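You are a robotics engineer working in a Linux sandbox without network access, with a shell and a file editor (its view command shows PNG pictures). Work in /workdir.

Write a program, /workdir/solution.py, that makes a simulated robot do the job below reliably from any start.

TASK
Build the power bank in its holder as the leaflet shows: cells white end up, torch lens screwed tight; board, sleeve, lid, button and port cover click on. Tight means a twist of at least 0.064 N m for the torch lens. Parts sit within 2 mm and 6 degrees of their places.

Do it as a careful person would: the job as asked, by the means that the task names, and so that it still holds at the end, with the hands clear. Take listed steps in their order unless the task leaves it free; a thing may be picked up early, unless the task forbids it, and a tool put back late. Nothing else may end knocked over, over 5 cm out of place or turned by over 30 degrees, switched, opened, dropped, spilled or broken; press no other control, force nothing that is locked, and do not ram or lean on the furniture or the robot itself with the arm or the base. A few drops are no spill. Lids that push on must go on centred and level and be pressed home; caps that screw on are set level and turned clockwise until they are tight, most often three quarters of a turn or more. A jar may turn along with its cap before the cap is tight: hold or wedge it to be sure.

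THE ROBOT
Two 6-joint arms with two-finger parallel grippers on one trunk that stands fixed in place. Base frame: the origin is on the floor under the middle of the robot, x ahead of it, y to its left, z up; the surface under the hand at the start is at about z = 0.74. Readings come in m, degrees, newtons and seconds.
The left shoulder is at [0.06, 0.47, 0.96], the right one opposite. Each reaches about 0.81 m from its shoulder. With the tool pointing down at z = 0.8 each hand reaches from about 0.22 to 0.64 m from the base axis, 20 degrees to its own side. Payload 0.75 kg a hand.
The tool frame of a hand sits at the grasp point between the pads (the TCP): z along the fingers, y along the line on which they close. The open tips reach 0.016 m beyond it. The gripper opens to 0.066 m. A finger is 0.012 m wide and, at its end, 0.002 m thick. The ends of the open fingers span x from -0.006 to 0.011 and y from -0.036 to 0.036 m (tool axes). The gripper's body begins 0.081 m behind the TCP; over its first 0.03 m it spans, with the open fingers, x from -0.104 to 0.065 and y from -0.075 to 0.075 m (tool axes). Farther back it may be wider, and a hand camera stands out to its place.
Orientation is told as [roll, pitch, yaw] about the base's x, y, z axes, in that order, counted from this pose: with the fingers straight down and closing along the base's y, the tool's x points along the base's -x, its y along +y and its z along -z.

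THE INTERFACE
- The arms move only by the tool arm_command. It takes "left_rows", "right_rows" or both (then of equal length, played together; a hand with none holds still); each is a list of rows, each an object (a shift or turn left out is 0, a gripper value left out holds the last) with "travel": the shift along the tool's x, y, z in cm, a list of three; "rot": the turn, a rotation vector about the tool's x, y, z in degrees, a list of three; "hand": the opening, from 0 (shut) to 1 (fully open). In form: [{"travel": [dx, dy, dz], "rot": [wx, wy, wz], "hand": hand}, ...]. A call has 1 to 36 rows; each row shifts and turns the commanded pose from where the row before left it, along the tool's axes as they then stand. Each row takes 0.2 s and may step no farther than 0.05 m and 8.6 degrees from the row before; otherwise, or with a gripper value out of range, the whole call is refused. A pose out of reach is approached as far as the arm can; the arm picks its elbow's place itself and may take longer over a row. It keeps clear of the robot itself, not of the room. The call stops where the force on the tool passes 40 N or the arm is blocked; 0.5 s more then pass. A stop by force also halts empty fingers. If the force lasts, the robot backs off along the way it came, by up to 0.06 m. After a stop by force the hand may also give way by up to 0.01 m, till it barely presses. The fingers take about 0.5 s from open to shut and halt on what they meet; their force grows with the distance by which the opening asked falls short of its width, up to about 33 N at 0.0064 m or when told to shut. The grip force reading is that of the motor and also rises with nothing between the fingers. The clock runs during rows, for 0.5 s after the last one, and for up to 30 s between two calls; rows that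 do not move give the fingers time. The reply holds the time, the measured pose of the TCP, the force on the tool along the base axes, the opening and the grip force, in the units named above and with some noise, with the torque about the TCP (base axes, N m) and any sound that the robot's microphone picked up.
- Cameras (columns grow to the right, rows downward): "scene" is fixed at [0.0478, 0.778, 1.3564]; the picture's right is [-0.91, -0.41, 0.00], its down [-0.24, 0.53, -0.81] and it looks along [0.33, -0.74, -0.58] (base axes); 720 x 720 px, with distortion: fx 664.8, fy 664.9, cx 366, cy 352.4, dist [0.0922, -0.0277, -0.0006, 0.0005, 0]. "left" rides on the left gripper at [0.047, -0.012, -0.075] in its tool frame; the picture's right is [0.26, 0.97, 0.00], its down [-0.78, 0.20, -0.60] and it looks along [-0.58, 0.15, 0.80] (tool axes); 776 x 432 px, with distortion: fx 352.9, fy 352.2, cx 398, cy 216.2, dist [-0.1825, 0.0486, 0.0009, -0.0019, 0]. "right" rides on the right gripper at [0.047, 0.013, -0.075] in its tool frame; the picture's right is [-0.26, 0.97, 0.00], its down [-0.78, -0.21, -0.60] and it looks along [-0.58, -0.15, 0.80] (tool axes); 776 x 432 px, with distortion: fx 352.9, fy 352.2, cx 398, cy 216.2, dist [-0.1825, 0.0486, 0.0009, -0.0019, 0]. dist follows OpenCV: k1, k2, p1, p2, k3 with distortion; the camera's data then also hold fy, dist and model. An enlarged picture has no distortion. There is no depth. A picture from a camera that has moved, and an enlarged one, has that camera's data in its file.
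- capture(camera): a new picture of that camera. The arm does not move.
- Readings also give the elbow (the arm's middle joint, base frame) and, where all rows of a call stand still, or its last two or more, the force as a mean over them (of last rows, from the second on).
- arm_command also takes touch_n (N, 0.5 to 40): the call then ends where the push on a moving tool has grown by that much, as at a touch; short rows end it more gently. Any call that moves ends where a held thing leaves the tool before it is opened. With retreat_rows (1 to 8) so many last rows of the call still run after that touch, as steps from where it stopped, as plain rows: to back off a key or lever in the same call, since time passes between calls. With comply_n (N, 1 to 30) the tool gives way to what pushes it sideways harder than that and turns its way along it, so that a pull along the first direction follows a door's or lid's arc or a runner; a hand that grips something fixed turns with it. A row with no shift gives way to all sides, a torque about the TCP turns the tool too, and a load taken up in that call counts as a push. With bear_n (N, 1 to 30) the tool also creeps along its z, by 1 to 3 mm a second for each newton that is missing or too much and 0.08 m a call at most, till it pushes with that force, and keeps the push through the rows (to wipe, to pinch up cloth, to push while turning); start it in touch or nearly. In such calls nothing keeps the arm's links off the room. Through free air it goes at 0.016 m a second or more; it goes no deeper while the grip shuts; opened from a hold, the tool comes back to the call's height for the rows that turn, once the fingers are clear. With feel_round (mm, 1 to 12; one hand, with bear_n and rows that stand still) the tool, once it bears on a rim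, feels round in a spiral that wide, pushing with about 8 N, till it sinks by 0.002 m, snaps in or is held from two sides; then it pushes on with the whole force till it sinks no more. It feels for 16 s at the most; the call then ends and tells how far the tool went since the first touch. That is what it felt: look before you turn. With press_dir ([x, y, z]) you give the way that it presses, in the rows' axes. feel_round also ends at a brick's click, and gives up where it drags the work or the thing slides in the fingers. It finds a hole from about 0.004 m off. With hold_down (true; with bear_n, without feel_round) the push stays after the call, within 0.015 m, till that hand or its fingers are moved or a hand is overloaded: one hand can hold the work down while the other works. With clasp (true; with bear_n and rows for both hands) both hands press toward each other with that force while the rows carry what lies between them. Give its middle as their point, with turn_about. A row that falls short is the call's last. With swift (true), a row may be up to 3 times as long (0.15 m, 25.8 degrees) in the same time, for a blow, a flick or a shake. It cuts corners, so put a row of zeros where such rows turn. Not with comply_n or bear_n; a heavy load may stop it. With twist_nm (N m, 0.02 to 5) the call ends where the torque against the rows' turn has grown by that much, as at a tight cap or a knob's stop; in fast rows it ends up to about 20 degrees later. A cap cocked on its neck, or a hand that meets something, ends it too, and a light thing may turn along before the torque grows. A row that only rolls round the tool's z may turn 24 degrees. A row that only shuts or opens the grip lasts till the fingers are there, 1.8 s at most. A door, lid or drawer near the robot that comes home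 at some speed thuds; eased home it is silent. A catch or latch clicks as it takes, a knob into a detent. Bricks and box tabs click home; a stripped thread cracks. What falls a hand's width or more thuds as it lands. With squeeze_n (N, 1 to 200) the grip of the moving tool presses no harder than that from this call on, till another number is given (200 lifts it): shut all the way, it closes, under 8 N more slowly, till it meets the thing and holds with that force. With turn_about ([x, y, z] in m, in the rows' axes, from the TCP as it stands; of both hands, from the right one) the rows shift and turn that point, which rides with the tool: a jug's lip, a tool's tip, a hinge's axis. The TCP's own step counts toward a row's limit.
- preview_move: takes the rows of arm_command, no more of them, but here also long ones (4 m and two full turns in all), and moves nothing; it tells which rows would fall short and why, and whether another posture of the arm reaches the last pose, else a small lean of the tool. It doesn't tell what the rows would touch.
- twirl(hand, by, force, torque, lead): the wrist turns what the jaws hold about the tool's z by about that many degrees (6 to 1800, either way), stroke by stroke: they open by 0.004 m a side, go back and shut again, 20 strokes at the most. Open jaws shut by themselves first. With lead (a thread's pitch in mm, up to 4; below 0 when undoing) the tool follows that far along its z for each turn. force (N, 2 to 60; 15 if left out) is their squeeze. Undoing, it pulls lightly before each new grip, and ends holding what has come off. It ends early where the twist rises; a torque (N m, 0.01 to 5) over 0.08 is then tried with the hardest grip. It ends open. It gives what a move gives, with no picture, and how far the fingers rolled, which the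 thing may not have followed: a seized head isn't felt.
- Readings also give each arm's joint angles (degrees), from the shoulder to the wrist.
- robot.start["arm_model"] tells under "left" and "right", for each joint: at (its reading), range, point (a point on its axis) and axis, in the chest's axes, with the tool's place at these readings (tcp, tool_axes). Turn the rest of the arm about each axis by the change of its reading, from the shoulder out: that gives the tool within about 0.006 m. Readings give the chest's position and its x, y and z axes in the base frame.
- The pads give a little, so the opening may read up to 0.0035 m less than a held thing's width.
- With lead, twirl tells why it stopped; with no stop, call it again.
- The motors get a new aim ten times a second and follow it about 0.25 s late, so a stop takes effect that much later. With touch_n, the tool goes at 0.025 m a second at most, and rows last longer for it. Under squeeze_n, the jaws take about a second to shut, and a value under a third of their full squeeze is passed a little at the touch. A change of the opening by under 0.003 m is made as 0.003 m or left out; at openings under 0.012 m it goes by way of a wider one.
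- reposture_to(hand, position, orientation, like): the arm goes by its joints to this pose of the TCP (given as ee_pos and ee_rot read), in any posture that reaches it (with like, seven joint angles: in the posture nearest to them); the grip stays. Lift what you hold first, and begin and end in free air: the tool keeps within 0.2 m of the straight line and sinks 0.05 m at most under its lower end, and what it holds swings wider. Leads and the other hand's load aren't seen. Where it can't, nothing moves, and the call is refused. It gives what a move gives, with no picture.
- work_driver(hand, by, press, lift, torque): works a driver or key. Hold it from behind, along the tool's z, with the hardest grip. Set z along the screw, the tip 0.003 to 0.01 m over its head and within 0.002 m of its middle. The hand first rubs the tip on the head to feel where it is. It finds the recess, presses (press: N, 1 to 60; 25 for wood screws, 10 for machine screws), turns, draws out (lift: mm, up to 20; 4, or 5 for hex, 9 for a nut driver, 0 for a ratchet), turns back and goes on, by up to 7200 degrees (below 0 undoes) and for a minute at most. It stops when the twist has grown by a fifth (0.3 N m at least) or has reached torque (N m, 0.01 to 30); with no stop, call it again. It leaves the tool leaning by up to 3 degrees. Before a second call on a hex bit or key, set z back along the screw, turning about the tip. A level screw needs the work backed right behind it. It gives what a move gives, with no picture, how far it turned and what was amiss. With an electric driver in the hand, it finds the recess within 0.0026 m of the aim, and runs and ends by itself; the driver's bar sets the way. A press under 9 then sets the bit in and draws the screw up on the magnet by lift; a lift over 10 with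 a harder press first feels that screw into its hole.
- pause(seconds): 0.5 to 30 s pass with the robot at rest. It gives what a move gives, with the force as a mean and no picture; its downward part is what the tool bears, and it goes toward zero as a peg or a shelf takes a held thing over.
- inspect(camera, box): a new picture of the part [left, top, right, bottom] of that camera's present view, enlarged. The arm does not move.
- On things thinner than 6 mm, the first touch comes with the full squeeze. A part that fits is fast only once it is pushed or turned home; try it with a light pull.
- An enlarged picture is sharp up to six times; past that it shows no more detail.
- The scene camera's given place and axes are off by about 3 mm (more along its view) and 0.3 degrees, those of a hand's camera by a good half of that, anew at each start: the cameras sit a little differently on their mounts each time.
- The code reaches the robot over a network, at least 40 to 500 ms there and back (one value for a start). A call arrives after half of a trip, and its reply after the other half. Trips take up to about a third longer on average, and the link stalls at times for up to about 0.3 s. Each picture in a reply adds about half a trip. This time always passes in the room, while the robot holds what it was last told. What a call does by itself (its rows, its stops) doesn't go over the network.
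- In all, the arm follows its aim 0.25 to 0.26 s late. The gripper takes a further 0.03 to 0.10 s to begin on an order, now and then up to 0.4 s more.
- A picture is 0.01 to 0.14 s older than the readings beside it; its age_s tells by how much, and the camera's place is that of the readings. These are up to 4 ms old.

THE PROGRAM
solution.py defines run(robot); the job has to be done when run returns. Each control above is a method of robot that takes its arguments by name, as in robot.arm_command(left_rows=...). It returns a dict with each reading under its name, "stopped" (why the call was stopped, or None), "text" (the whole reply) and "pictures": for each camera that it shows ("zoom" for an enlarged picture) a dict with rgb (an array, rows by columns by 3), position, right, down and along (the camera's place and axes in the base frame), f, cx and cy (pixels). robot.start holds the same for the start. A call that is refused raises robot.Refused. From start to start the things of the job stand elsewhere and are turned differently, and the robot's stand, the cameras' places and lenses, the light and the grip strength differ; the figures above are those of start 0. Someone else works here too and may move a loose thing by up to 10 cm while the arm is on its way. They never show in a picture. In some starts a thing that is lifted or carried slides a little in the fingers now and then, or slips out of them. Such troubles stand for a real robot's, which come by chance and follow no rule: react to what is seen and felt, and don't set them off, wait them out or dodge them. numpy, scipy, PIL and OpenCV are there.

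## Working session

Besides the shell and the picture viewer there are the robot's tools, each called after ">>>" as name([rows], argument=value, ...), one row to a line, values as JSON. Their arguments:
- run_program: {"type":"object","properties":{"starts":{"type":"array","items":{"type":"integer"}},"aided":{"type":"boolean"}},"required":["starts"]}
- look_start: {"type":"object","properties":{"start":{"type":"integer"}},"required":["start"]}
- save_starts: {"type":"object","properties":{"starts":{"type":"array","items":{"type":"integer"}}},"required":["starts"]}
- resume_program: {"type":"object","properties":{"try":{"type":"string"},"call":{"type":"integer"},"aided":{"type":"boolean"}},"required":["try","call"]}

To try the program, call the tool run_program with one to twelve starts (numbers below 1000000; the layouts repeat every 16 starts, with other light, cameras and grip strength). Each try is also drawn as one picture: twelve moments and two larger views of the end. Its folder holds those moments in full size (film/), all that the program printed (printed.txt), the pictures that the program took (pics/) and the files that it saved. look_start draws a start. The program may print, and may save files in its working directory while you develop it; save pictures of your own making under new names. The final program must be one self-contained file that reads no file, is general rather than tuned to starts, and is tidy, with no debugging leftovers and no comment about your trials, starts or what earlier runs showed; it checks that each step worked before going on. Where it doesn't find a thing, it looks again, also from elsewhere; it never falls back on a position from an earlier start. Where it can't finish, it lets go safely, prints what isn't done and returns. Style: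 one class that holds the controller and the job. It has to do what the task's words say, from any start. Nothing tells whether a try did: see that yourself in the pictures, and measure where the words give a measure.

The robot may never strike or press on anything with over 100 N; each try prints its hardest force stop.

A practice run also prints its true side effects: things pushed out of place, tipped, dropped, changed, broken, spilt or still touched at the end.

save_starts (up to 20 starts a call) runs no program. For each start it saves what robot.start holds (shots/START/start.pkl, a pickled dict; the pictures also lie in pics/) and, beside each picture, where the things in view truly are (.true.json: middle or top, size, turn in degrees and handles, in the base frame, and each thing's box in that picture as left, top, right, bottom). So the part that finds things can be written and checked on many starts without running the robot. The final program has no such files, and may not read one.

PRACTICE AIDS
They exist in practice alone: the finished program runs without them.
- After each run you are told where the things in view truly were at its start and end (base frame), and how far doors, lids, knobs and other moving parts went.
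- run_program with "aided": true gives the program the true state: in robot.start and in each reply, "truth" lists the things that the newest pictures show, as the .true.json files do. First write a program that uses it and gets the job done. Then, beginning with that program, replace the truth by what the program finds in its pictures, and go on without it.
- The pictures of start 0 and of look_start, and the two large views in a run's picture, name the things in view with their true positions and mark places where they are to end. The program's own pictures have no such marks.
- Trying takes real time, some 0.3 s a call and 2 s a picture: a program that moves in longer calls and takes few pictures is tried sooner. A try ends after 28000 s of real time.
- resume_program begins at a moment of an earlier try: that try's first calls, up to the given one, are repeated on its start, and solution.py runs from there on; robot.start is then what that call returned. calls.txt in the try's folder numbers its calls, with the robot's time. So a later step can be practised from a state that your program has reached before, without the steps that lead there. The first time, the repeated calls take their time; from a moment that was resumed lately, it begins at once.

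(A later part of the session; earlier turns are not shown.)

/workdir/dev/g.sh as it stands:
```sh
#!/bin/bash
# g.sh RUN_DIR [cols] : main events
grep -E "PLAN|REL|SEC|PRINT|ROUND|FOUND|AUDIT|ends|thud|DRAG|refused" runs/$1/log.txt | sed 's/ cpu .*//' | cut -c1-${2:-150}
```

```bash
cd /workdir; ls; cat mk.sh; wc -l src/*.py; ls runs | tail -15; dev/g.sh 041_start164 200 | tail -80
```

```text
__pycache__
dev
mk.sh
old
pics
runs
shots
solution.py
src
start0
#!/bin/bash
# usage: mk.sh dev/files...
cd /workdir; cat src/a_geom.py src/b_shapes.py src/c_vision.py src/d_parts.py $(ls src/e_*.py 2>/dev/null) src/f_main.py src/g_job.py "$@" > solution.py; python3 -m py_compile solution.py
   209 src/a_geom.py
   181 src/b_shapes.py
   286 src/c_vision.py
   204 src/d_parts.py
   173 src/e_find.py
   695 src/f_main.py
   699 src/g_job.py
  2447 total
040_start152
040_start158
040_start159
041_start160
041_start161
041_start162
041_start163
041_start164
041_start165
041_start166
041_start167
041_start168
041_start169
041_start170
041_start171
50 69s PLAN blue [376.2 -158.6 750.8 -0.0 0.0 91.3] right direct cost 4.8 lean 32 at [15.0 0.0 -0.5]
55 111s PLAN blue [375.8 -159.1 750.6 -0.0 0.0 91.3] right direct cost 4.7 lean 32 at [15.0 0.0 -0.5]
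88 171s REL blue [-0.8 -0.1 -0.7 -0.1 0.2 -0.7] 
88 171s PLAN deep [422.1 -11.1 739.7 -0.1 0.1 133.5] left direct cost 4.4 lean -32 at [-15.0 -0.0 17.3]
97 198s PLAN deep [422.5 -11.3 739.8 -0.0 0.1 133.5] left direct cost 4.5 lean -32 at [-15.0 -0.0 17.3]
120 239s REL deep [-0.4 -0.4 -0.0 -0.1 0.0 -0.1] 
120 239s PLAN cell [597.3 57.7 739.6 -0.0 -0.1 -0.7] left direct cost 3.7 lean -32 at [-0.0 0.0 58.3]
123 246s PLAN cell [597.3 57.6 739.6 -0.0 -0.1 -1.0] left direct cost 3.7 lean -32 at [-0.0 0.0 58.3]
144 273s REL cell [-0.2 -0.3 -0.3 -0.1 0.1 -0.0] 
144 273s PLAN cell [467.1 125.4 739.1 -0.1 -0.1 2.6] left direct cost 3.1 lean -32 at [-0.0 0.0 58.3]
165 307s REL cell [-0.3 0.2 -0.6 0.1 0.3 -0.0] 
165 307s PLAN cell [537.9 156.9 743.4 -0.3 -0.4 -1.4] left direct cost 3.0 lean -32 at [-0.0 0.0 58.3]
188 346s REL cell [-0.5 0.4 -0.4 0.1 0.1 0.0] 
188 346s PLAN cell [575.7 156.6 743.2 -0.1 -0.3 -0.7] left direct cost 2.2 lean -24 at [0.0 0.0 58.6]
209 378s REL cell [-0.1 0.0 -0.8 -0.2 0.3 -0.0] 
209 378s PLAN cell [537.4 194.5 743.3 0.3 -0.6 8.4] left direct cost 1.8 lean -24 at [0.0 0.0 58.6]
231 412s REL cell [-0.4 0.3 -0.8 -0.0 0.7 -0.0] 
231 412s PLAN cell [575.0 193.0 743.3 -0.1 0.1 -6.9] left direct cost 3.4 lean -32 at [-0.0 0.0 58.3]
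252 446s REL cell [0.2 -0.5 -0.8 -0.4 -0.3 0.0] 
252 446s PLAN cell [390.1 202.6 739.5 -0.1 -0.2 1.0] left direct cost 2.8 lean -24 at [0.0 0.0 58.6]
275 485s REL cell [-0.0 0.1 -0.6 0.0 -0.2 -0.0] 
275 485s PLAN cell [573.4 231.4 743.1 0.3 -0.9 -9.3] left direct cost 2.2 lean -24 at [0.0 0.0 58.6]
296 518s REL cell [-0.3 -0.0 -0.7 -0.0 -0.1 0.0] 
296 518s PLAN cell [573.3 267.8 743.3 0.2 -0.3 -2.9] left direct cost 1.9 lean -24 at [0.0 0.0 58.6]
317 549s REL cell [-0.2 -0.1 -0.8 0.0 -0.2 -0.0] 
317 549s PLAN cell [359.8 248.9 739.3 -0.0 -0.1 1.5] left direct cost 1.2 lean -16 at [0.0 0.0 58.8]
339 586s REL cell [-0.0 -0.1 -0.6 0.0 -0.1 -0.0] 
350 611s AUDIT absent 0
350 611s PLAN shallow [408.1 -364.6 740.0 -0.1 -0.2 68.3] right direct cost 2.9 lean 32 at [15.0 -0.0 6.9]
356 633s PLAN shallow [408.1 -364.6 740.0 -0.1 -0.2 68.3] right direct cost 2.9 lean 32 at [15.0 -0.0 6.9]
378 672s REL shallow [0.6 -0.4 -0.4 0.0 -0.2 0.3] 
378 672s PLAN red [463.8 -157.3 750.7 0.1 0.1 91.3] right direct cost 3.8 lean 32 at [5.0 0.0 7.3]
381 676s PLAN red [463.8 -157.4 750.7 0.1 0.1 91.3] right direct cost 3.8 lean 32 at [5.0 0.0 7.3]
401 707s REL red [0.4 -0.3 0.1 -0.4 -0.0 -0.1] 
401 707s PLAN board [710.7 -319.6 739.1 -0.2 -0.0 72.7] right relay [426.1 -20.0 740.0 0.0 0.0 0.0] cost 22.8 lean -24 at [-38.0 0.0 8.6]
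424 748s REL board [-0.4 -0.2 -1.5 -0.0 -0.2 0.9] 
424 748s PLAN board [425.7 -20.2 738.5 -0.0 -0.2 0.9] left direct cost 3.3 lean 32 at [-15.0 0.0 4.0]
431 775s PLAN board [425.4 -20.0 739.7 0.5 -0.3 0.9] left direct cost 3.2 lean 32 at [-15.0 0.0 4.0]
461 830s REL board [-0.8 0.5 0.2 0.8 0.5 0.1] snapped
461 830s SEC board True [-0.8 0.5 0.2 0.8 0.5 0.1]
461 830s PLAN sleeve [575.9 -343.1 740.1 -0.0 -0.3 85.6] right direct cost 3.3 lean 40 at [15.0 -0.0 73.1]
468 856s PLAN sleeve [575.9 -343.1 740.1 -0.0 -0.3 85.6] right direct cost 3.3 lean 40 at [15.0 -0.0 73.1]
503 909s REL sleeve [0.3 0.1 0.3 0.1 -0.2 -0.1] snapped
503 909s SEC sleeve True [0.3 0.1 0.3 0.1 -0.2 -0.1]
503 909s PLAN lid [493.6 -317.8 739.8 -0.2 -0.1 -87.9] right direct cost 3.1 lean 32 at [15.0 -0.0 11.6]
506 914s PLAN lid [493.6 -317.8 739.8 -0.2 -0.1 -87.9] right direct cost 3.2 lean 32 at [15.0 -0.0 11.6]
532 954s REL lid [0.3 -0.2 -0.5 -0.0 -0.1 0.2] snapped
532 954s SEC lid True [0.3 -0.2 -0.5 -0.0 -0.1 0.2]
532 954s PLAN lens [485.7 252.0 739.1 -0.3 0.6 0.6] left direct cost 2.0 lean 24 at [0.0 -0.0 8.4]
539 981s PLAN lens [485.7 252.0 739.2 -0.3 0.5 0.6] left direct cost 2.0 lean 24 at [0.0 -0.0 8.4]
561 1017s REL lens [0.0 -0.0 3.5 -0.0 0.1 0.0] 
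634 1201s SEC lens False [-0.6 -2.2 2.0 0.6 3.2 0.0]
634 1201s PLAN lens [525.1 40.6 846.2 3.2 -0.6 -89.7] left direct cost 2.4 lean -24 at [-0.0 -0.0 8.4]
PRINT Trying again: the lens isn't where it should be.
PRINT While putting it aside: the lens can't be centred.
   ! refused reposture_to it found no way there; nothing moved
734 1335s ROUND lens [447.9 173.6 743.5 -5.5 -10.9 -58.8]
750 1376s NOT FOUND 
797 1443s ROUND lens [636.8 -624.2 739.7 7.0 7.9 0.5]
813 1488s NOT FOUND 
813 1488s ROUND lens [439.0 -528.6 756.2] axis [-0.99  0.08 -0.12]
828 1528s NOT FOUND 
876 1605s ROUND lens [612.3 336.3 753.7] axis [-0.46 -0.89 -0.07]
893 1660s NOT FOUND 
893 1660s ROUND lens [439.5 -531.0 756.0] axis [-0.98  0.13 -0.14]
910 1710s NOT FOUND 
PRINT Giving up: the lens is nowhere to be seen. Not fitted: lens, cover, button.
```

```bash
cd /workdir; sed -n 1,420p src/g_job.py
```

```text
    # ------------------------------------------------------------ planning

    def gaps(self, T, opening, solids):
        """How far the fingers and the gripper's body stay from the solids and the table, as shares of what they need."""
        fingers, body = apply(T, finger_points(opening)), apply(T, BODY_POINTS)
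        return np.array([min(clearance(fingers, solids), fingers[:, 2].min() - TABLE + 0.005) / 0.0015,
                         min(clearance(body, solids), body[:, 2].min() - TABLE) / 0.006])

    def stance_cost(self, arm, T, opening, solids, rise):
        """What it costs to stand at T and rise from there; infinite where the arm can't or would touch something."""
        q = joints_for(arm.shoulder, T)
        if wrist_of(T)[0] < 0.2 or abs(q[3]) > 75 * DEG or not 12 * DEG < q[4] < 118 * DEG or abs(q[5]) > 167 * DEG:
            return np.inf
        spare = min(self.spare(arm, T), self.spare(arm, shifted(T, rise * UP)))
        if spare < SPARE or (gaps := self.gaps(T, opening, solids)).min() < self.least_gap:
            return np.inf
        return reach_cost(spare) + np.sum(3 / gaps ** 2) + 0.1 * q[5] ** 2 + (T[2, 1] / 0.2) ** 2

    def obstacles(self, near, *leave_out):
        return self.solids(leave_out, near[:3, 3], 0.22) + self.fixtures

    def stances(self, arm, part, task=None, ignore=()):
        """For each grip, the cost and pose of the best stance where a task lets go of the part, or else where it stands."""
        where, rise = part.pose, 0.02
        if task:
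            where, rise = shifted(self.canted(task), max(task.leave, 0) * UP), task.top + 0.008 - max(task.leave, 0)
        solids = self.obstacles(where, part, *ignore)
        found = [(np.inf, None)] * len(grips_of(part.kind))
        for roll in (0.0,) if task or KINDS[part.kind].turns == ROUND else (0.0, ROLL, -ROLL):
            extra = ROLL_COST * abs(roll) / ROLL
            for k, (grip, holds) in enumerate(zip(grips_of(part.kind), holds_of(part.kind, roll))):
                if found[k][0] > extra and (grip.precise or not (task and task.base)):
                    tools = where @ holds
                    for T in tools[(spare_reach(arm.shoulder, wrist_of(tools)) > 0) & upright_enough(tools[:, 2])]:
                        found[k] = min(found[k], (extra + self.stance_cost(arm, T, grip.opening, solids, rise), T), key=lambda s: s[0])
        return found

    def best_carry(self, arm, part, task, starts, ends):
        """The cheapest grip with which one arm takes the part from the one set of stances to the other."""
        grips = grips_of(part.kind)
        tried = [carry.grip for carry in self.failures if carry.arm is arm]
        costs = [grip.cost + start[0] + end[0] + sum(2 * (other is grip) + (abs(other.lean - grip.lean) < 10 * DEG) for other in tried)
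                 for grip, start, end in zip(grips, starts, ends)]
        best = int(np.argmin(costs))
        return Record(cost=costs[best], arm=arm, part=part, task=task, grip=grips[best], pick=starts[best][1], place=ends[best][1])

    def free_spots(self, part):
        """The poses in which a part could be put on the bare table, in the middle of the bench; a fallen one also halfway up."""
        (length, width, _), turns = KINDS[part.kind].size, KINDS[part.kind].turns
        room = 10 * (turns == ROUND)
        spots = self.free_places(part, length + room, width + room, np.arange(0, 360 / turns, 15))
        return spots + [spot for tilt in halfway(part) for spot in self.turned_spots(part, tilt)]

    def turned_spots(self, part, tilt):
        length, width, _ = np.ptp(apply(tilt, hull_points(part.kind)), axis=0) / MM
        length = max(length, KINDS[part.kind].size[0])
        return [spot @ tilt for spot in self.free_places(part, length + 10, max(width, 40), np.arange(0, 360, 30))]

    def front(self):
        """The x of the table's edge."""
        return self.all_of("holder")[0].pose[0, 3] - 0.21

    def free_places(self, part, length, width, yaws):
        rim = raised(oblong(length + 16, width + 16, -0.8, step=8)[0], 0) * MM
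        area = np.vstack([rim * share for share in (1, 0.65, 0.3)])
        spots = np.array([flat_pose(x, y, TABLE, yaw * DEG)
                          for x in self.front() + np.arange(0.03, 0.3, 0.02) for y in np.arange(-0.34, 0.41, 0.02) for yaw in yaws])
        cells = np.round((np.einsum("sij,pj->spi", spots[:, :2, :3], area) + spots[:, None, :2, 3] - PLAN[0, 0]) / PLAN_STEP).astype(int)
        return [spot for spot in spots[self.bare[cells[..., 0], cells[..., 1]].all(1)]
                if clearance(apply(spot, area) + 0.005 * UP, self.solids([part], spot[:3, 3], 0.09) + self.fixtures) > 0.002]

    def reach_costs(self, kind, spots):
        """For each arm, spot and grip, about what it costs to hold a part there."""
        holds, spots = holds_of(kind), np.reshape(spots, (-1, 4, 4))
        wrists = np.einsum("sij,gtj->sgti", spots[:, :3, :3], wrist_of(holds)) + spots[:, None, None, :3, 3]
        usable = upright_enough(np.einsum("sj,gtjk->sgtk", spots[:, 2, :3], holds[..., :3, :3])) & (wrists[..., 0] > 0.2)
        for corner in BODY_CORNERS:
            usable &= np.einsum("sj,gtj->sgt", spots[:, 2], holds @ corner) > TABLE + 0.006
        return [reach_cost(np.where(usable, spare_reach(arm.shoulder, wrists), 0).max(-1) - 0.005) + [grip.cost for grip in grips_of(kind)]
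                for arm in self.arms]

    def relay(self, part, starts, spots, ends=None, limit=np.inf, ignore=()):
        """The first half of the cheapest way by one of these spots, with the cost of the whole; None if it passes the limit."""
        if not spots:
            return None
        best, reach, spots = None, self.reach_costs(part.kind, spots), np.array(spots)
        ends = ends or [[(0.0, None)] * len(starts[0])] * 2
        first, second = (np.array([(r + [cost for cost, _ in each]).min(1) for r, each in zip(reach, stances)]) for stances in (starts, ends))
        stops = RELAY_COST + (np.maximum(self.front() + BRINK - spots[:, 0, 3], 0) / 0.04) ** 2
        hopes = first.min(0) + second.min(0) + stops
        for tried in range(40):
            index = hopes.argmin()
            if hopes[index] + 1 >= limit or (best and tried >= 10):
                break
            giver, taker = first[:, index].argmin(), second[:, index].argmin()
            tips = np.isclose(tilt_of(spots[index]), TIPPED)
            task = changed(RECIPES["tip" if tips else "table"], base=None, offset=spots[index], tips=tips)
            there = {k: self.stances(self.arms[k], part, task, ignore) for k in {giver, taker}}
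            carry = self.best_carry(self.arms[giver], part, task, starts[giver], there[giver])
            carry.then = self.best_carry(self.arms[taker], part, task, there[taker], ends[taker])
            carry.cost += stops[index] + carry.then.cost
            if carry.cost < limit:
                best, limit = carry, carry.cost
            alike = (spots[:, :3, :3] * spots[index, :3, :3]).sum((1, 2)) > 2.8
            hopes[alike & (np.linalg.norm(spots[:, :2, 3] - spots[index, :2, 3], axis=1) < 0.03)] = np.inf
        return best

    def cheapest(self, part, task, ignore=()):
        """The best first carry toward a part's place, direct or by a stop on the table."""
        starts = [self.stances(arm, part, None, ignore) for arm in self.arms]
        ends = [self.stances(arm, part, task, ignore) for arm in self.arms]
        direct = min((self.best_carry(arm, part, task, *pair) for arm, *pair in zip(self.arms, starts, ends)), key=lambda c: c.cost)
        direct.then = direct
        if direct.cost < RELAY_COST + 1:
            return direct
        spots = self.free_spots(part)
        carry = self.relay(part, starts, spots, ends, direct.cost, ignore) or direct
        if carry.cost == np.inf and fallen(part):
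            return self.righting(part, starts, spots, ignore) or direct
        return carry

    def righting(self, part, starts, spots, ignore):
        """A carry that brings a fallen part nearer to upright, or else turns it round as it lies so that this can be done."""
        anywhere = [[(0.0 if grip.precise else np.inf, None) for grip in grips_of(part.kind)]] * 2
        if carry := self.relay(part, starts, spots, anywhere, np.inf, ignore):
            return carry
        onward = [[(cost, None) for cost in costs.min(0, initial=np.inf)] for costs in self.reach_costs(part.kind, spots)]
        rest = max(rests_of(part.kind), key=lambda T: max((T @ turn)[2, :3] @ part.pose[2, :3] for turn in symmetries(part.kind)))
        return self.relay(part, starts, self.turned_spots(part, rest), onward, np.inf, ignore)

    def plan(self, part, task):
        """The next carry that helps a part to its place: of the part itself, or of one that stands in its way; None if there is none."""
        carries = [self.cheapest(part, changed(task, cant=cant * DEG)) for cant in task.cants]
        carry = carries[np.argmin([each.cost + 0.6 * cant for each, cant in zip(carries, task.cants)])]
        if carry.cost < np.inf:
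            return carry
        loose = [thing for thing in self.things if thing.kind not in ("holder", "rack") and not thing.built and thing is not part]
        wish = self.cheapest(part, task, loose)
        if wish.cost < np.inf:
            needs = [(T, each.grip.opening) for T, each in ((wish.pick, wish), (wish.then.place, wish.then)) if T is not None]
            keep_clear = np.vstack([apply(T, np.vstack([finger_points(opening), BODY_POINTS])) for T, opening in needs])
            gaps = [min(self.gaps(T, opening, placed_solids(thing)).min() for T, opening in needs) for thing in loose]
            for thing in [loose[k] for k in np.argsort(gaps) if gaps[k] < 1]:
                spots = [spot for spot in self.free_spots(thing)
                         if np.linalg.norm(spot[:2, 3] - keep_clear[:, :2], axis=1).min() > KINDS[thing.kind].size[0] * MM / 2 + 0.03]
                if carry := self.relay(thing, [self.stances(arm, thing) for arm in self.arms], spots):
                    return carry
        return None

    def early_fetch(self):
        """A carry that brings out a part which the finished stack would hem in; None if there is no such part."""
        holder, fixtures = self.all_of("holder")[0], self.fixtures
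        stack = placed_solids(Record(shape=[block(114, 51, 0, 96)], pose=holder.pose))
        for part in self.things:
            if part.kind in LATE_PARTS and np.linalg.norm((part.pose - holder.pose)[:2, 3]) < 0.14:
                now = [self.stances(arm, part) for arm in self.arms]
                self.fixtures = fixtures + stack
                later = [self.stances(arm, part) for arm in self.arms]
                first, second = (min(cost + grip.cost for each in stances for (cost, _), grip in zip(each, grips_of(part.kind)))
                                 for stances in (now, later))
                carry = self.relay(part, now, self.free_spots(part)) if second > first + RELAY_COST else None
                self.fixtures = fixtures
                if carry:
                    return carry
        return None

    # ------------------------------------------------------------ picking

    def attach(self, arm, part, grip):
        """Enters a part in the map as held: the fingers have set it square and midway between them."""
        tool = self.tool(arm)
        meant = inverse(tool) @ likest(part.kind, part.pose, grip.pose, tool)
        square, pad = rotation(np.cross(meant[:3, 1], (0, 1, 0))), apply(meant, grip.pad)
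        part.in_hand = pose(square, pad * (1, 0, 1) - square @ pad) @ inverse(tool) @ part.pose
        arm.held, arm.grip, arm.shaken = part, grip, True
        self.forget(part.slot, self.play(arm, 0.7, 0.4, 0.8, 1))

    def jostle(self, arm, task):
        """Allows for a touch having moved the held part in the fingers, and what is built."""
        if arm.held and arm.held.kind not in SMALL_PARTS:
            self.loosen(arm.held, self.play(arm, 0.2, 0.05, 0.5, 0.15))
            arm.shaken = True
        for thing in self.things:
            if thing.built and thing.kind != "tray" and task.jostle:
                thing.touched = True
                self.loosen(thing, (task.jostle if thing.kind in SWAYING else 0.12) ** 2 * spread_of((1, 1, 0.2), 0.7))

    def detach(self, arm):
        part = arm.held
        part.in_hand = arm.held = None
        self.forget(part.slot, DROPS[0])
        return part

    def approach(self, arm, goal, opening=None):
        """Goes to a pose by way of a look from above it; goal gives that pose as the map has it."""
        self.make_room(arm)
        room = TABLE + 0.085 - apply(goal(), self.outline_points(arm, FULL_OPENING))[:, 2].min()
        self.travel(arm, self.in_reach(arm, shifted(goal(), max(room, 0) * UP)), opening)
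        self.look(arm)
        if room > 0.01:
            self.slide(arm, goal())
            self.look(arm)

    def confirm(self, arm, thing):
        """Makes sure that the last picture showed a thing, looking again from a little higher if it didn't."""
        if not (thing.seen and thing.seen.good):
            self.rise(arm, 0.02)
            self.look(arm)
        if not (thing.seen and thing.seen.good):
            raise RuntimeError(f"the {thing.kind} isn't where it should be")

    def rehearse(self, carry):
        """Looks at a part's place with the empty hand, as the part will hide it."""
        solids = self.obstacles(carry.place)
        for back in np.arange(0.01, 0.1, 0.005):
            T = shifted(carry.place, back * (UP - carry.place[:3, 2]) / 2)
            if self.gaps(T, FULL_OPENING, solids)[0] > 7:
                break
        hold = inverse(self.goal(carry.task)) @ T
        self.approach(carry.arm, lambda: self.goal(carry.task) @ hold, FULL_OPENING)

    def grasp(self, arm, part, grip, goal, **options):
        """Shuts the fingers on a part at a pose of the tool."""
        slack = (1.7, grip.leeway, 1.3, 1.8)
        if not self.steer(arm, goal, slack, tries=12) and np.abs(self.miss(arm, goal, TIP_MIDDLE) / slack_scale(slack)).max() > 3:
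            raise RuntimeError(f"the fingers don't get round the {part.kind}")
        self.set_fingers(arm, 0, **options)
        arm.width = self.reply[arm.name + "_width"]
        if not (-0.003 if grip.precise else -0.005) < arm.width + 0.0012 - grip.width < 0.003:
            self.set_fingers(arm, grip.opening, squeeze_n=200)
            self.empty_grasps += 1
            raise RuntimeError(f"the fingers missed the {part.kind}")
        self.empty_grasps = 0
        self.attach(arm, part, grip)

    def pick(self, carry):
        arm, part = carry.arm, carry.part
        hold = inverse(part.pose) @ carry.pick

        def above(height):
            T = shifted(likest(part.kind, part.pose, hold, carry.pick), -min(self.empty_grasps, 2) * 1.2 * MM * UP)
            too_low = TABLE - 0.3 * MM - apply(T, finger_points(carry.grip.opening))[:, 2].min()
            return shifted(T, height * way_out(carry.grip, T) + max(too_low, 0) * UP)

        self.approach(arm, lambda: above(0.035), carry.grip.opening)
        self.confirm(arm, part)
        self.slide(arm, above(0.006))
        self.look(arm)
        self.confirm(arm, part)
        self.grasp(arm, part, carry.grip, above(0))
        if not self.on_seat(part, carry.task):
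            self.rise(arm, 0.035)
        self.look(arm)
        self.confirm(arm, part)

    # ------------------------------------------------------------ placing

    def goal(self, task):
        """The pose at which a task's part is to end: level over its base, or as given on the table."""
        if not task.base:
            return task.offset
        entry = task.base.pose @ shifted(task.offset, task.entry * UP)
        return flat_pose(*(entry[:3, 3] - task.entry * UP), yaw_of(entry))

    def canted(self, task):
        """A task's goal, tilted about the edge that is next to the robot."""
        return nudged(self.goal(task), np.array([0, 0, 0.022 * np.sin(task.cant), 0, -task.cant, 0]))

    def within(self, part, task, slack):
        """Whether a part stands at its goal within the slack."""
        miss = difference(part.pose, likest(part.kind, self.goal(task), np.eye(4), part.pose))
        return np.abs(miss / slack_scale(slack)).max() < 1

    def on_seat(self, part, task):
        """Whether a part that snaps on stands where it only has to be worked home."""
        return self.threaded(part, task) or (task.force and self.within(part, task, ON_SEAT))

    def threaded(self, part, task):
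        """Whether a part stands round the one that it has to pass, which it would drag along if it were pulled off."""
        return task and task.over and self.within(part, task, (8, task.top / MM - 3, 10, 10))

    def above(self, carry, height):
        """The tool's pose that holds the part so high over its goal."""
        return likest(carry.part.kind, shifted(self.canted(carry.task), height * UP), inverse(carry.part.in_hand), carry.place)

    def height(self, carry):
        """How far the part stands above its goal."""
        return carry.part.pose[2, 3] - self.canted(carry.task)[2, 3]

    def hover(self, carry, height):
        """Takes a look with the held part at a height above its goal."""
        self.slide(carry.arm, self.above(carry, height), 0.006)
        self.look(carry.arm)

    def land(self, carry, height, attempt=0, depth=0.004):
        """Sets the held part down on what it meets at a height above its goal, farther round with each attempt; gives its miss."""
        arm, point = carry.arm, carry.part.in_hand[:3, 3]
        goal = shifted(self.above(carry, height), rot_z(2.4 * attempt)[:, 0] * 0.4 * MM * np.sqrt(max(attempt - 2, 0)))
        self.tap(arm, goal, point, depth)
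        self.jostle(arm, carry.task)
        return self.miss(arm, goal, point) * LEVEL

    def lower(self, carry, line, to):
        """Lowers the held part, harder where it sticks, till the tool is so high above a pose; tells whether it got there."""
        arm, point, stalls = carry.arm, carry.part.in_hand[:3, 3], 0
        while (height := self.height(carry)) > to + 0.002 and stalls < 3:
            goal = shifted(line, max(height - 0.006, to - 0.002) * UP)
            self.slide(arm, goal, 0.003, lead=2.5 * stalls * self.strain(arm, point))
            self.jostle(arm, carry.task)
            if self.height(carry) > height - 0.002:
                stalls += 1
            elif stalls:
                stalls -= 1
            else:
                self.correct(arm, self.miss(arm, goal, point), point)
        return stalls < 3

    def enter(self, carry, rim, depth):
        """Works the held part past a rim and on down to a depth, both as heights above its goal."""
        landings, sunk = [rim], False
        for attempt in range(36):
            if sunk or attempt % 3 == 0:
                self.hover(carry, rim + 0.006)
            level = np.clip(np.median(landings), rim - 0.003, rim)
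            miss = self.land(carry, level, attempt)
            landings.append(self.height(carry))
            sunk, trim = landings[-1] < level - SUNK, carry.arm.trim
            if sunk and self.lower(carry, shifted(self.tool(carry.arm), -landings[-1] * UP), depth):
                return
            carry.arm.trim = trim
            self.correct(carry.arm, miss, carry.part.in_hand[:3, 3])
        raise RuntimeError(f"the {carry.part.kind} doesn't go in")

    def centre(self, carry, height):
        """Sets the held part down again and again till it stands right over its goal."""
        for attempt in range(30):
            if attempt % 6 == 0:
                self.hover(carry, height + 0.006)
            miss = self.land(carry, height)
            if np.abs(miss / slack_scale(carry.task.slack)).max() < 1 + attempt / 20:
                return
            self.correct(carry.arm, miss, carry.part.in_hand[:3, 3])
        raise RuntimeError(f"the {carry.part.kind} can't be centred")

    def engage(self, carry, beside, inside):
        """Sets the held part down again and again till it is in a close fit, and pushes it home if the grip on it bears that."""
        arm, task, pushed = carry.arm, carry.task, True
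        force = min(task.force, LIGHT_PUSH) if carry.part.kind in SMALL_PARTS else task.force
        mark, highest = carry.part.in_hand[:3, 3], -np.inf
        for attempt in range(16 if task.over else 36):
            if pushed or attempt % 4 == 0:
                self.hover(carry, beside + 0.006)
            point, gate = carry.part.in_hand[:3, 3], (beside + inside) / 2 + min(attempt, 14) * 0.1 * MM
            miss = self.land(carry, beside, max(attempt - 4, 0), 0.006)
            off = np.abs(miss / slack_scale(task.slack)).max()
            highest = max(highest, apply(self.reading(arm), mark)[2])
            pushed = centred = off < 1.2 + 0.05 * attempt
            if centred and self.height(carry) > gate:
                self.push(arm, task, LIGHT_PUSH, point)
            sunk = apply(self.reading(arm), mark)[2] < highest - 0.55 * (beside - inside) and self.height(carry) < beside - MM
            if (centred and self.height(carry) < gate) or (sunk and off < 3.5):
                pushed, highest = True, -np.inf
                self.push(arm, task, force, point, 0.0025)
                if not task.force:
                    return
                if not self.snapped and self.height(carry) < inside + (0.5 + 0.1 * attempt) * MM:
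                    self.look(arm)
                    if tilt_of(carry.part.pose) < 3 * DEG:
                        return
            if self.snapped:
                return
            self.correct(arm, miss, point)
        raise RuntimeError(f"the {carry.part.kind} doesn't go on")

    def push(self, arm, task, force, point, travel=0.02):
        """Presses straight down on a point, harder step by step, till something snaps in or the point slides away."""
        q, start, strain = self.joints(arm), apply(self.tool(arm), point), self.strain(arm, point)
        for level in np.arange(force % 6 + 6, force + 1, 6):
            drive = np.clip(2 * level * strain / looseness(arm.shoulder, q)[1], -1, 1) * (1 - SHOULDER / 2)
            if (self.snapped or self.send(arm, [self.aim_for(arm, q + level * strain, drive)] * 3)
                    or np.linalg.norm((way := apply(self.tool(arm), point) - start)[:2]) > 0.003 or -way[2] > travel):
                break
        self.send(arm, [self.aim_for(arm, self.joints(arm) + 3 * strain)] * 2)
        self.jostle(arm, task)

    def bring_down(self, carry):
        """Carries the held part over its goal, and down round the part that it has to pass."""
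        task, first = carry.task, carry
        if task.over:
            guide = self.all_of(task.over)[0]
            offset = pose(None, (self.goal(task) - guide.pose)[2, 3] * UP)
            first = changed(carry, task=changed(task, base=guide, offset=offset, entry=task.top))
            self.watched.append(guide)
        self.approach(carry.arm, lambda: self.above(first, task.top + 0.015))
        if task.base:
            self.confirm(carry.arm, carry.part)
            if self.spare(carry.arm, self.above(carry, task.entry)) < -0.003:
                raise RuntimeError(f"the {carry.part.kind} is held too askew to reach its place")
        if task.over:
            self.steer(carry.arm, self.above(first, task.top + 0.005), (1, 2, 0.8, 0.8), carry.part.in_hand[:3, 3])
            self.enter(first, task.top, task.top - 0.008)
            self.lower(carry, self.above(carry, 0), task.rim + 0.005)

    def place(self, carry):
        """Brings the held part to its goal and lets go of it."""
        arm, part, task = carry.arm, carry.part, carry.task
        if not self.on_seat(part, task):
            self.bring_down(carry)
        if task.rim and self.height(carry) > task.rim - 0.005:
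            self.enter(carry, task.rim, task.leave if task.seat is None else task.seat[0] + 0.005)
        if task.seat is not None and task.seat[0] > task.seat[1]:
            self.engage(carry, *task.seat)
        elif task.seat is not None:
            self.centre(carry, task.seat[0])
        elif not task.rim:
            self.hover(carry, task.leave + 0.004)
            self.steer(arm, self.above(carry, task.leave), task.slack, part.in_hand[:3, 3], 20)
        self.release(arm, task, 0.03)
        if task.tips:
            self.remove(part)
```

```bash
cd /workdir; sed -n 420,700p src/g_job.py
```

```text
            self.remove(part)
            self.search(part.kind, [flat_pose(*task.offset[:2, 3], TABLE, yaw_of(task.offset))])
        else:
            self.look(arm)
            self.confirm(arm, part)

    def release(self, arm, task, rise):
        """Lets go and rises; the map then has the part at its goal, about as surely as what it stands on."""
        self.set_fingers(arm, arm.grip.opening - 0.002, squeeze_n=200)
        part = self.detach(arm)
        part.pose = self.goal(task)
        self.forget(part.slot, LET_GO)
        if task.base:
            self.tie(part, task.base, LET_GO)
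        self.rise(arm, rise, way=way_out(arm.grip, self.tool(arm)))

    # ------------------------------------------------------------ finishing off

    def touch(self, part, spot):
        """Sets shut fingertips down on a spot of a part; gives the arm, and the point of its tool that touches."""
        solids = self.obstacles(part.pose, part)

        def point(R):
            return TIP_MIDDLE - (TIP_HALF_WIDTH * np.clip(R[2, 0] / 0.1, -1, 1), 0, 0)

        def above(R, height):
            return pose(R, apply(part.pose, spot) + height * UP - R @ point(R))

        options = [(self.stance_cost(arm, above(R, 0.002), 0, solids, 0.02) + (lean / 16) ** 2, arm, R) for arm in self.arms
                   for lean in LEANS for R in [rot_z(yaw * DEG) @ DOWN @ rot_y(lean * DEG) for yaw in range(0, 360, 15)]]
        cost, arm, R = min(options, key=lambda option: option[0])
        if cost == np.inf:
            raise RuntimeError(f"no hand can touch the {part.kind}")
        self.approach(arm, lambda: above(R, 0.025), 0.03)
        self.slide(arm, above(R, 0.01), 0.006, opening=0)
        self.steer(arm, above(R, 0.005), (1, 1.5, 2, 3), point(R))
        self.tap(arm, above(R, 0), point(R), depth=0.004)
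        return arm, point(R)

    def look_again(self, arm, part):
        """Lifts the fingertips off a part and sees where that now stands."""
        self.rise(arm, 0.03)
        self.set_fingers(arm, 0.05)
        self.loosen(part, spread_of((1.5, 1.5, 3), (3, 3, 1.5)))
        self.look(arm)
        self.confirm(arm, part)

    def press(self, part, task):
        """Presses a part home with the shut fingers."""
        arm, point = self.touch(part, task.spot)
        self.push(arm, task, task.force, point)
        self.look_again(arm, part)

    def drag(self, part, spot, by):
        """Draws a part along under the shut fingers."""
        arm, _ = self.touch(part, spot)
        self.slide(arm, shifted(self.tool(arm), by - 0.005 * UP), 0.002)
        self.look_again(arm, part)

    def coax(self, part, task):
        """Draws a plate off the rim on which it has caught, by the spot that is farthest from its place."""
        goal = likest(part.kind, self.goal(task), np.eye(4), part.pose)
        spots = grid_points((0, -32, 32), (0, -9, 9), KINDS[part.kind].size[2])
        misses = apply(goal, spots) - apply(part.pose, spots)
        worst = np.argmax(np.linalg.norm(misses, axis=1) - 0.03 * np.linalg.norm(spots, axis=1))
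        downhill = part.pose[:3, 2] * (1, 1, 0)
        self.drag(part, spots[worst], misses[worst] * (1.5, 1.5, 0) + 0.006 * downhill / max(np.linalg.norm(downhill), 0.05))

    def best_stroke(self, part):
        """The arm, the grip and the pose to begin at, for the longest stroke that turns a round part."""
        solids = self.obstacles(part.pose, part)
        strokes = []
        for arm in self.arms:
            for grip, holds in zip(grips_of(part.kind), holds_of(part.kind)):
                tools = flat_pose(*part.pose[:3, 3]) @ holds[::-1]
                costs = np.array([self.stance_cost(arm, T, grip.opening, solids, 0.008) for T in tools])
                for first, T in enumerate(tools):
                    worst = np.maximum.accumulate(np.roll(costs, -first)[:9])
                    strokes.append((min(worst[1:] + grip.cost - np.arange(8) * 1.5), arm, grip, T))
        return min(strokes, key=lambda stroke: stroke[0])[1:]

    def stroke(self, arm, task, twist):
        """Turns the held part clockwise as far as the arm can; gives the angle, and whether the twist ended it."""
        part, start, axis = arm.held, self.tool(arm), self.goal(task)[:3, 3]
        solids = self.obstacles(part.pose, part)
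        centred = likest(part.kind, flat_pose(*axis[:2], part.pose[2, 3]), inverse(part.in_hand), start)
        path = []
        for angle in np.arange(1, 25) * -5 * DEG:
            T = pose(None, axis) @ flat_pose(0, 0, 0, angle) @ pose(None, -axis) @ centred
            if path and self.stance_cost(arm, shifted(T, 0.003 * UP), arm.grip.opening, solids, 0.005) == np.inf:
                break
            path.append(shifted(T, -0.002 * UP))
        stopped = self.follow(arm, path, twist_nm=twist)
        return -difference(self.tool(arm), start)[5], stopped

    def screw(self, part, task):
        """Runs a part down its neck with a light grip, then turns it with a firm one till the twist stops two strokes in a row."""
        arm, grip, start = self.best_stroke(part)
        hold = inverse(flat_pose(*part.pose[:3, 3])) @ start

        def above(height):
            goal = self.goal(task)[:3, 3]
            return flat_pose(*goal[:2], goal[2] + np.clip(part.pose[2, 3] - goal[2], 0, task.seat[1]) + height) @ hold

        self.approach(arm, lambda: above(0.02), grip.opening)
        turned, stops, stage = 0.0, 0, RUNNING_DOWN
        for _ in range(60):
            self.grasp(arm, part, grip, above(0), squeeze_n=stage.squeeze)
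            angle, stopped = self.stroke(arm, task, stage.twist)
            self.release(arm, task, 0.02)
            self.follow(arm, self.way(arm, self.tool(arm), above(0.02)), grip.opening)
            self.look(arm)
            turned, stops = turned + angle, stops + 1 if stopped and stage is TIGHTENING else 0
            if (stops >= 2 and angle < 30 * DEG) or turned > MOST_TURN or not self.within(part, task, ON_NECK):
                break
            if stopped or turned > THREAD:
                stage = TIGHTENING
        return self.within(part, task, SCREWED_DOWN)

    def secure(self, part, task):
        """Finishes off a part if it stands at its place; tells whether it is now as it should be."""
        if part.kind == "lens":
            return self.within(part, task, ON_NECK) and self.screw(part, task)
        if task.force:
            for _ in range(2):
                if not self.snapped and task.spot is not None and self.on_seat(part, task):
                    self.press(part, task)
            return self.snapped and self.within(part, task, NEAR)
        for _ in range(6):
            if part.kind == "blue" and self.within(part, task, NEAR) and not self.within(part, task, HOME):
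                self.coax(part, task)
        return self.within(part, task, CELL_HOME if part.kind == "cell" else HOME)

    # ------------------------------------------------------------ the job

    def free_hands(self, task=None):
        """Puts down what a hand still holds, on the table if it comes away freely, and lifts both hands clear."""
        for arm in self.arms:
            try:
                if (part := arm.held) and not self.threaded(part, task):
                    self.rise(arm, max(TABLE + 0.115 - part.pose[2, 3], 0.01), 0.006)
                    starts = [[(0.0 if other is arm and grip is arm.grip else np.inf, None) for grip in grips_of(part.kind)] for other in self.arms]
                    if carry := self.relay(part, starts, self.free_spots(part)):
                        self.place(carry)
            except RuntimeError as trouble:
                print(f"While putting it aside: {trouble}.")
            if arm.held:
                self.set_down(arm)
            if self.tool(arm)[2, 3] < TABLE + 0.15:
                self.rise(arm, 0.035)

    def set_down(self, arm):
        """Lowers the held part straight down till it should rest on something, and lets go; gives the part."""
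        part = self.detach(arm)
        self.slide(arm, shifted(self.tool(arm), self.settled(part)[:3, 3] - part.pose[:3, 3]), 0.006)
        self.set_fingers(arm, arm.grip.opening, squeeze_n=200)
        part.pose = self.settled(part)
        return part

    def settled(self, part):
        """Where a part would come to rest if it sank straight down."""
        points, solids, drop = apply(part.pose, hull_points(part.kind)), self.solids([part]), 0.0
        while points[:, 2].min() - drop > TABLE + MM and clearance(points - drop * UP, solids) > -0.5 * MM:
            drop += MM
        return shifted(part.pose, -drop * UP)

    def loose_parts(self, kind, task):
        """The parts of a kind that are still to be fitted, the nearest first and those that have fallen beside the holder last."""
        while all(thing.built for thing in self.all_of(kind)):
            self.search(kind)
        goal = self.goal(task)[:3, 3]

        def order(thing):
            distance = np.linalg.norm((middle_of(kind, thing.pose) - goal)[:2])
            return fallen(thing) and distance > 0.07, distance

        return sorted((thing for thing in self.all_of(kind) if not thing.built), key=order)

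    def at_goal(self, part, task, distance=0.016):
        return part.kind == task.kind and np.linalg.norm((part.pose - self.goal(task))[:2, 3]) < distance

    def guesses(self, part, task):
        """Where a part that has got out of hand may have come to rest."""
        goal = self.goal(task)
        if not self.at_goal(part, task, 0.03):
            return [self.settled(part)]
        return [shifted(goal, 0.002 * UP), self.settled(part), shifted(goal, task.entry * UP)]

    def install(self, kind, base, at):
        """Takes one step after another, by where the map has the part, till that is in its place; gives the part."""
        task = changed(RECIPES[kind], kind=kind, base=self.all_of(base)[0], offset=pose(None, np.array(at) * MM))
        self.snapped, self.failures, self.least_gap, troubles = False, [], 1.0, 0
        for _ in range(24):
            parts = self.loose_parts(kind, task)
            part, carry = parts[0], None
            try:
                self.watched = [part, task.base]
                if self.secure(part, task):
                    part.built = True
                    return part
                if self.at_goal(part, task):
                    parts = [part]
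                carry = (kind == "deep" and self.early_fetch()) or next(filter(None, (self.plan(each, task) for each in parts)), None)
                if not carry:
                    self.least_gap = TIGHT_GAP
                    raise RuntimeError(f"no hand can bring the {kind} to its place")
                part = carry.part
                self.watched = [part, task.base]
                if carry.task.base and (kind, carry.arm.name) not in self.rehearsed:
                    self.rehearse(carry)
                    self.rehearsed.add((kind, carry.arm.name))
                else:
                    self.pick(carry)
                    self.snapped = False
                    self.place(carry)
            except (RuntimeError, self.robot.Refused) as trouble:
                print(f"Trying again: {trouble}.")
                self.failures += [carry] if carry else []
                self.free_hands(task)
                if (troubles := troubles + 1) > 7 or self.reply["t"] > MOST_TIME:
                    break
                self.remove(part)
                self.search(part.kind, self.guesses(part, task))
        raise LookupError(f"the {kind} couldn't be fitted")

    def absent_cells(self):
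        """Looks at the cells in their frame from all round; drops from the map and gives those that aren't there."""
        cells = self.watched = self.all_of("cell")
        for cell in cells:
            self.loosen(cell, spread_of(1, 1))
        views = self.look_round(middle_of("deep", self.all_of("deep")[0].pose) + 0.04 * UP)
        for view in views:
            self.place_view(view)
        absent = [cell for cell in cells if sum(self.vote(view, cell, self.examine(view, cell)) for view in views) < 0]
        for cell in absent:
            self.remove(cell)
        return absent

    def take_stock(self):
        """Maps the bench, with the holder's length along the robot's -y and the tray as a thing that has some play in it."""
        self.survey(SIGNS)
        if self.missing("holder"):
            self.search("holder")
        holder = self.all_of("holder")[0]
        holder.pose, holder.shape = holder.pose @ flat_pose(0, 0, 0, np.pi * (holder.pose[1, 0] > 0)), BARE_HOLDER
        tray = self.add_thing("tray", holder.pose, 0)
        tray.built = True
        self.tie(tray, holder, spread_of((0.5, 0.5, 0.05), (0.05, 0.05, 0.3)))

    def build(self):
        steps, checks = list(STEPS), 0
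        try:
            self.take_stock()
            while steps:
                self.install(*steps[0]).step = steps[0]
                self.cover_up(steps.pop(0)[0])
                if steps and steps[0][0] == "shallow":
                    steps[:0] = [cell.step for cell in self.absent_cells()]
                    if (checks := checks + 1) > 4:
                        raise LookupError("the cells don't stay in their frame")
            print("The power bank is built.")
        except (LookupError, RuntimeError, self.robot.Refused) as trouble:
            print(f"Giving up: {trouble}. Not fitted: {', '.join(step[0] for step in steps)}.")
            self.free_hands()
        for arm in self.arms:
            self.park(arm)

    def cover_up(self, kind):
        """Drops from the map what the part that has just been fitted hides or makes hard to tell."""
        if kind == "sleeve":
            self.things = [thing for thing in self.things if not thing.built or thing.kind == "sleeve"]
        if kind == "lid":
            self.all_of("lid")[0].shape = FITTED_LID
        for below in self.things:
            if below.kind in {"deep": ("tray",), "shallow": ("deep", "cell"), "lid": ("sleeve",)}.get(kind, ()):
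                below.shape = [piece for piece in below.shape if piece.kind == "solid"]


def run(robot):
    Builder(robot).build()
```

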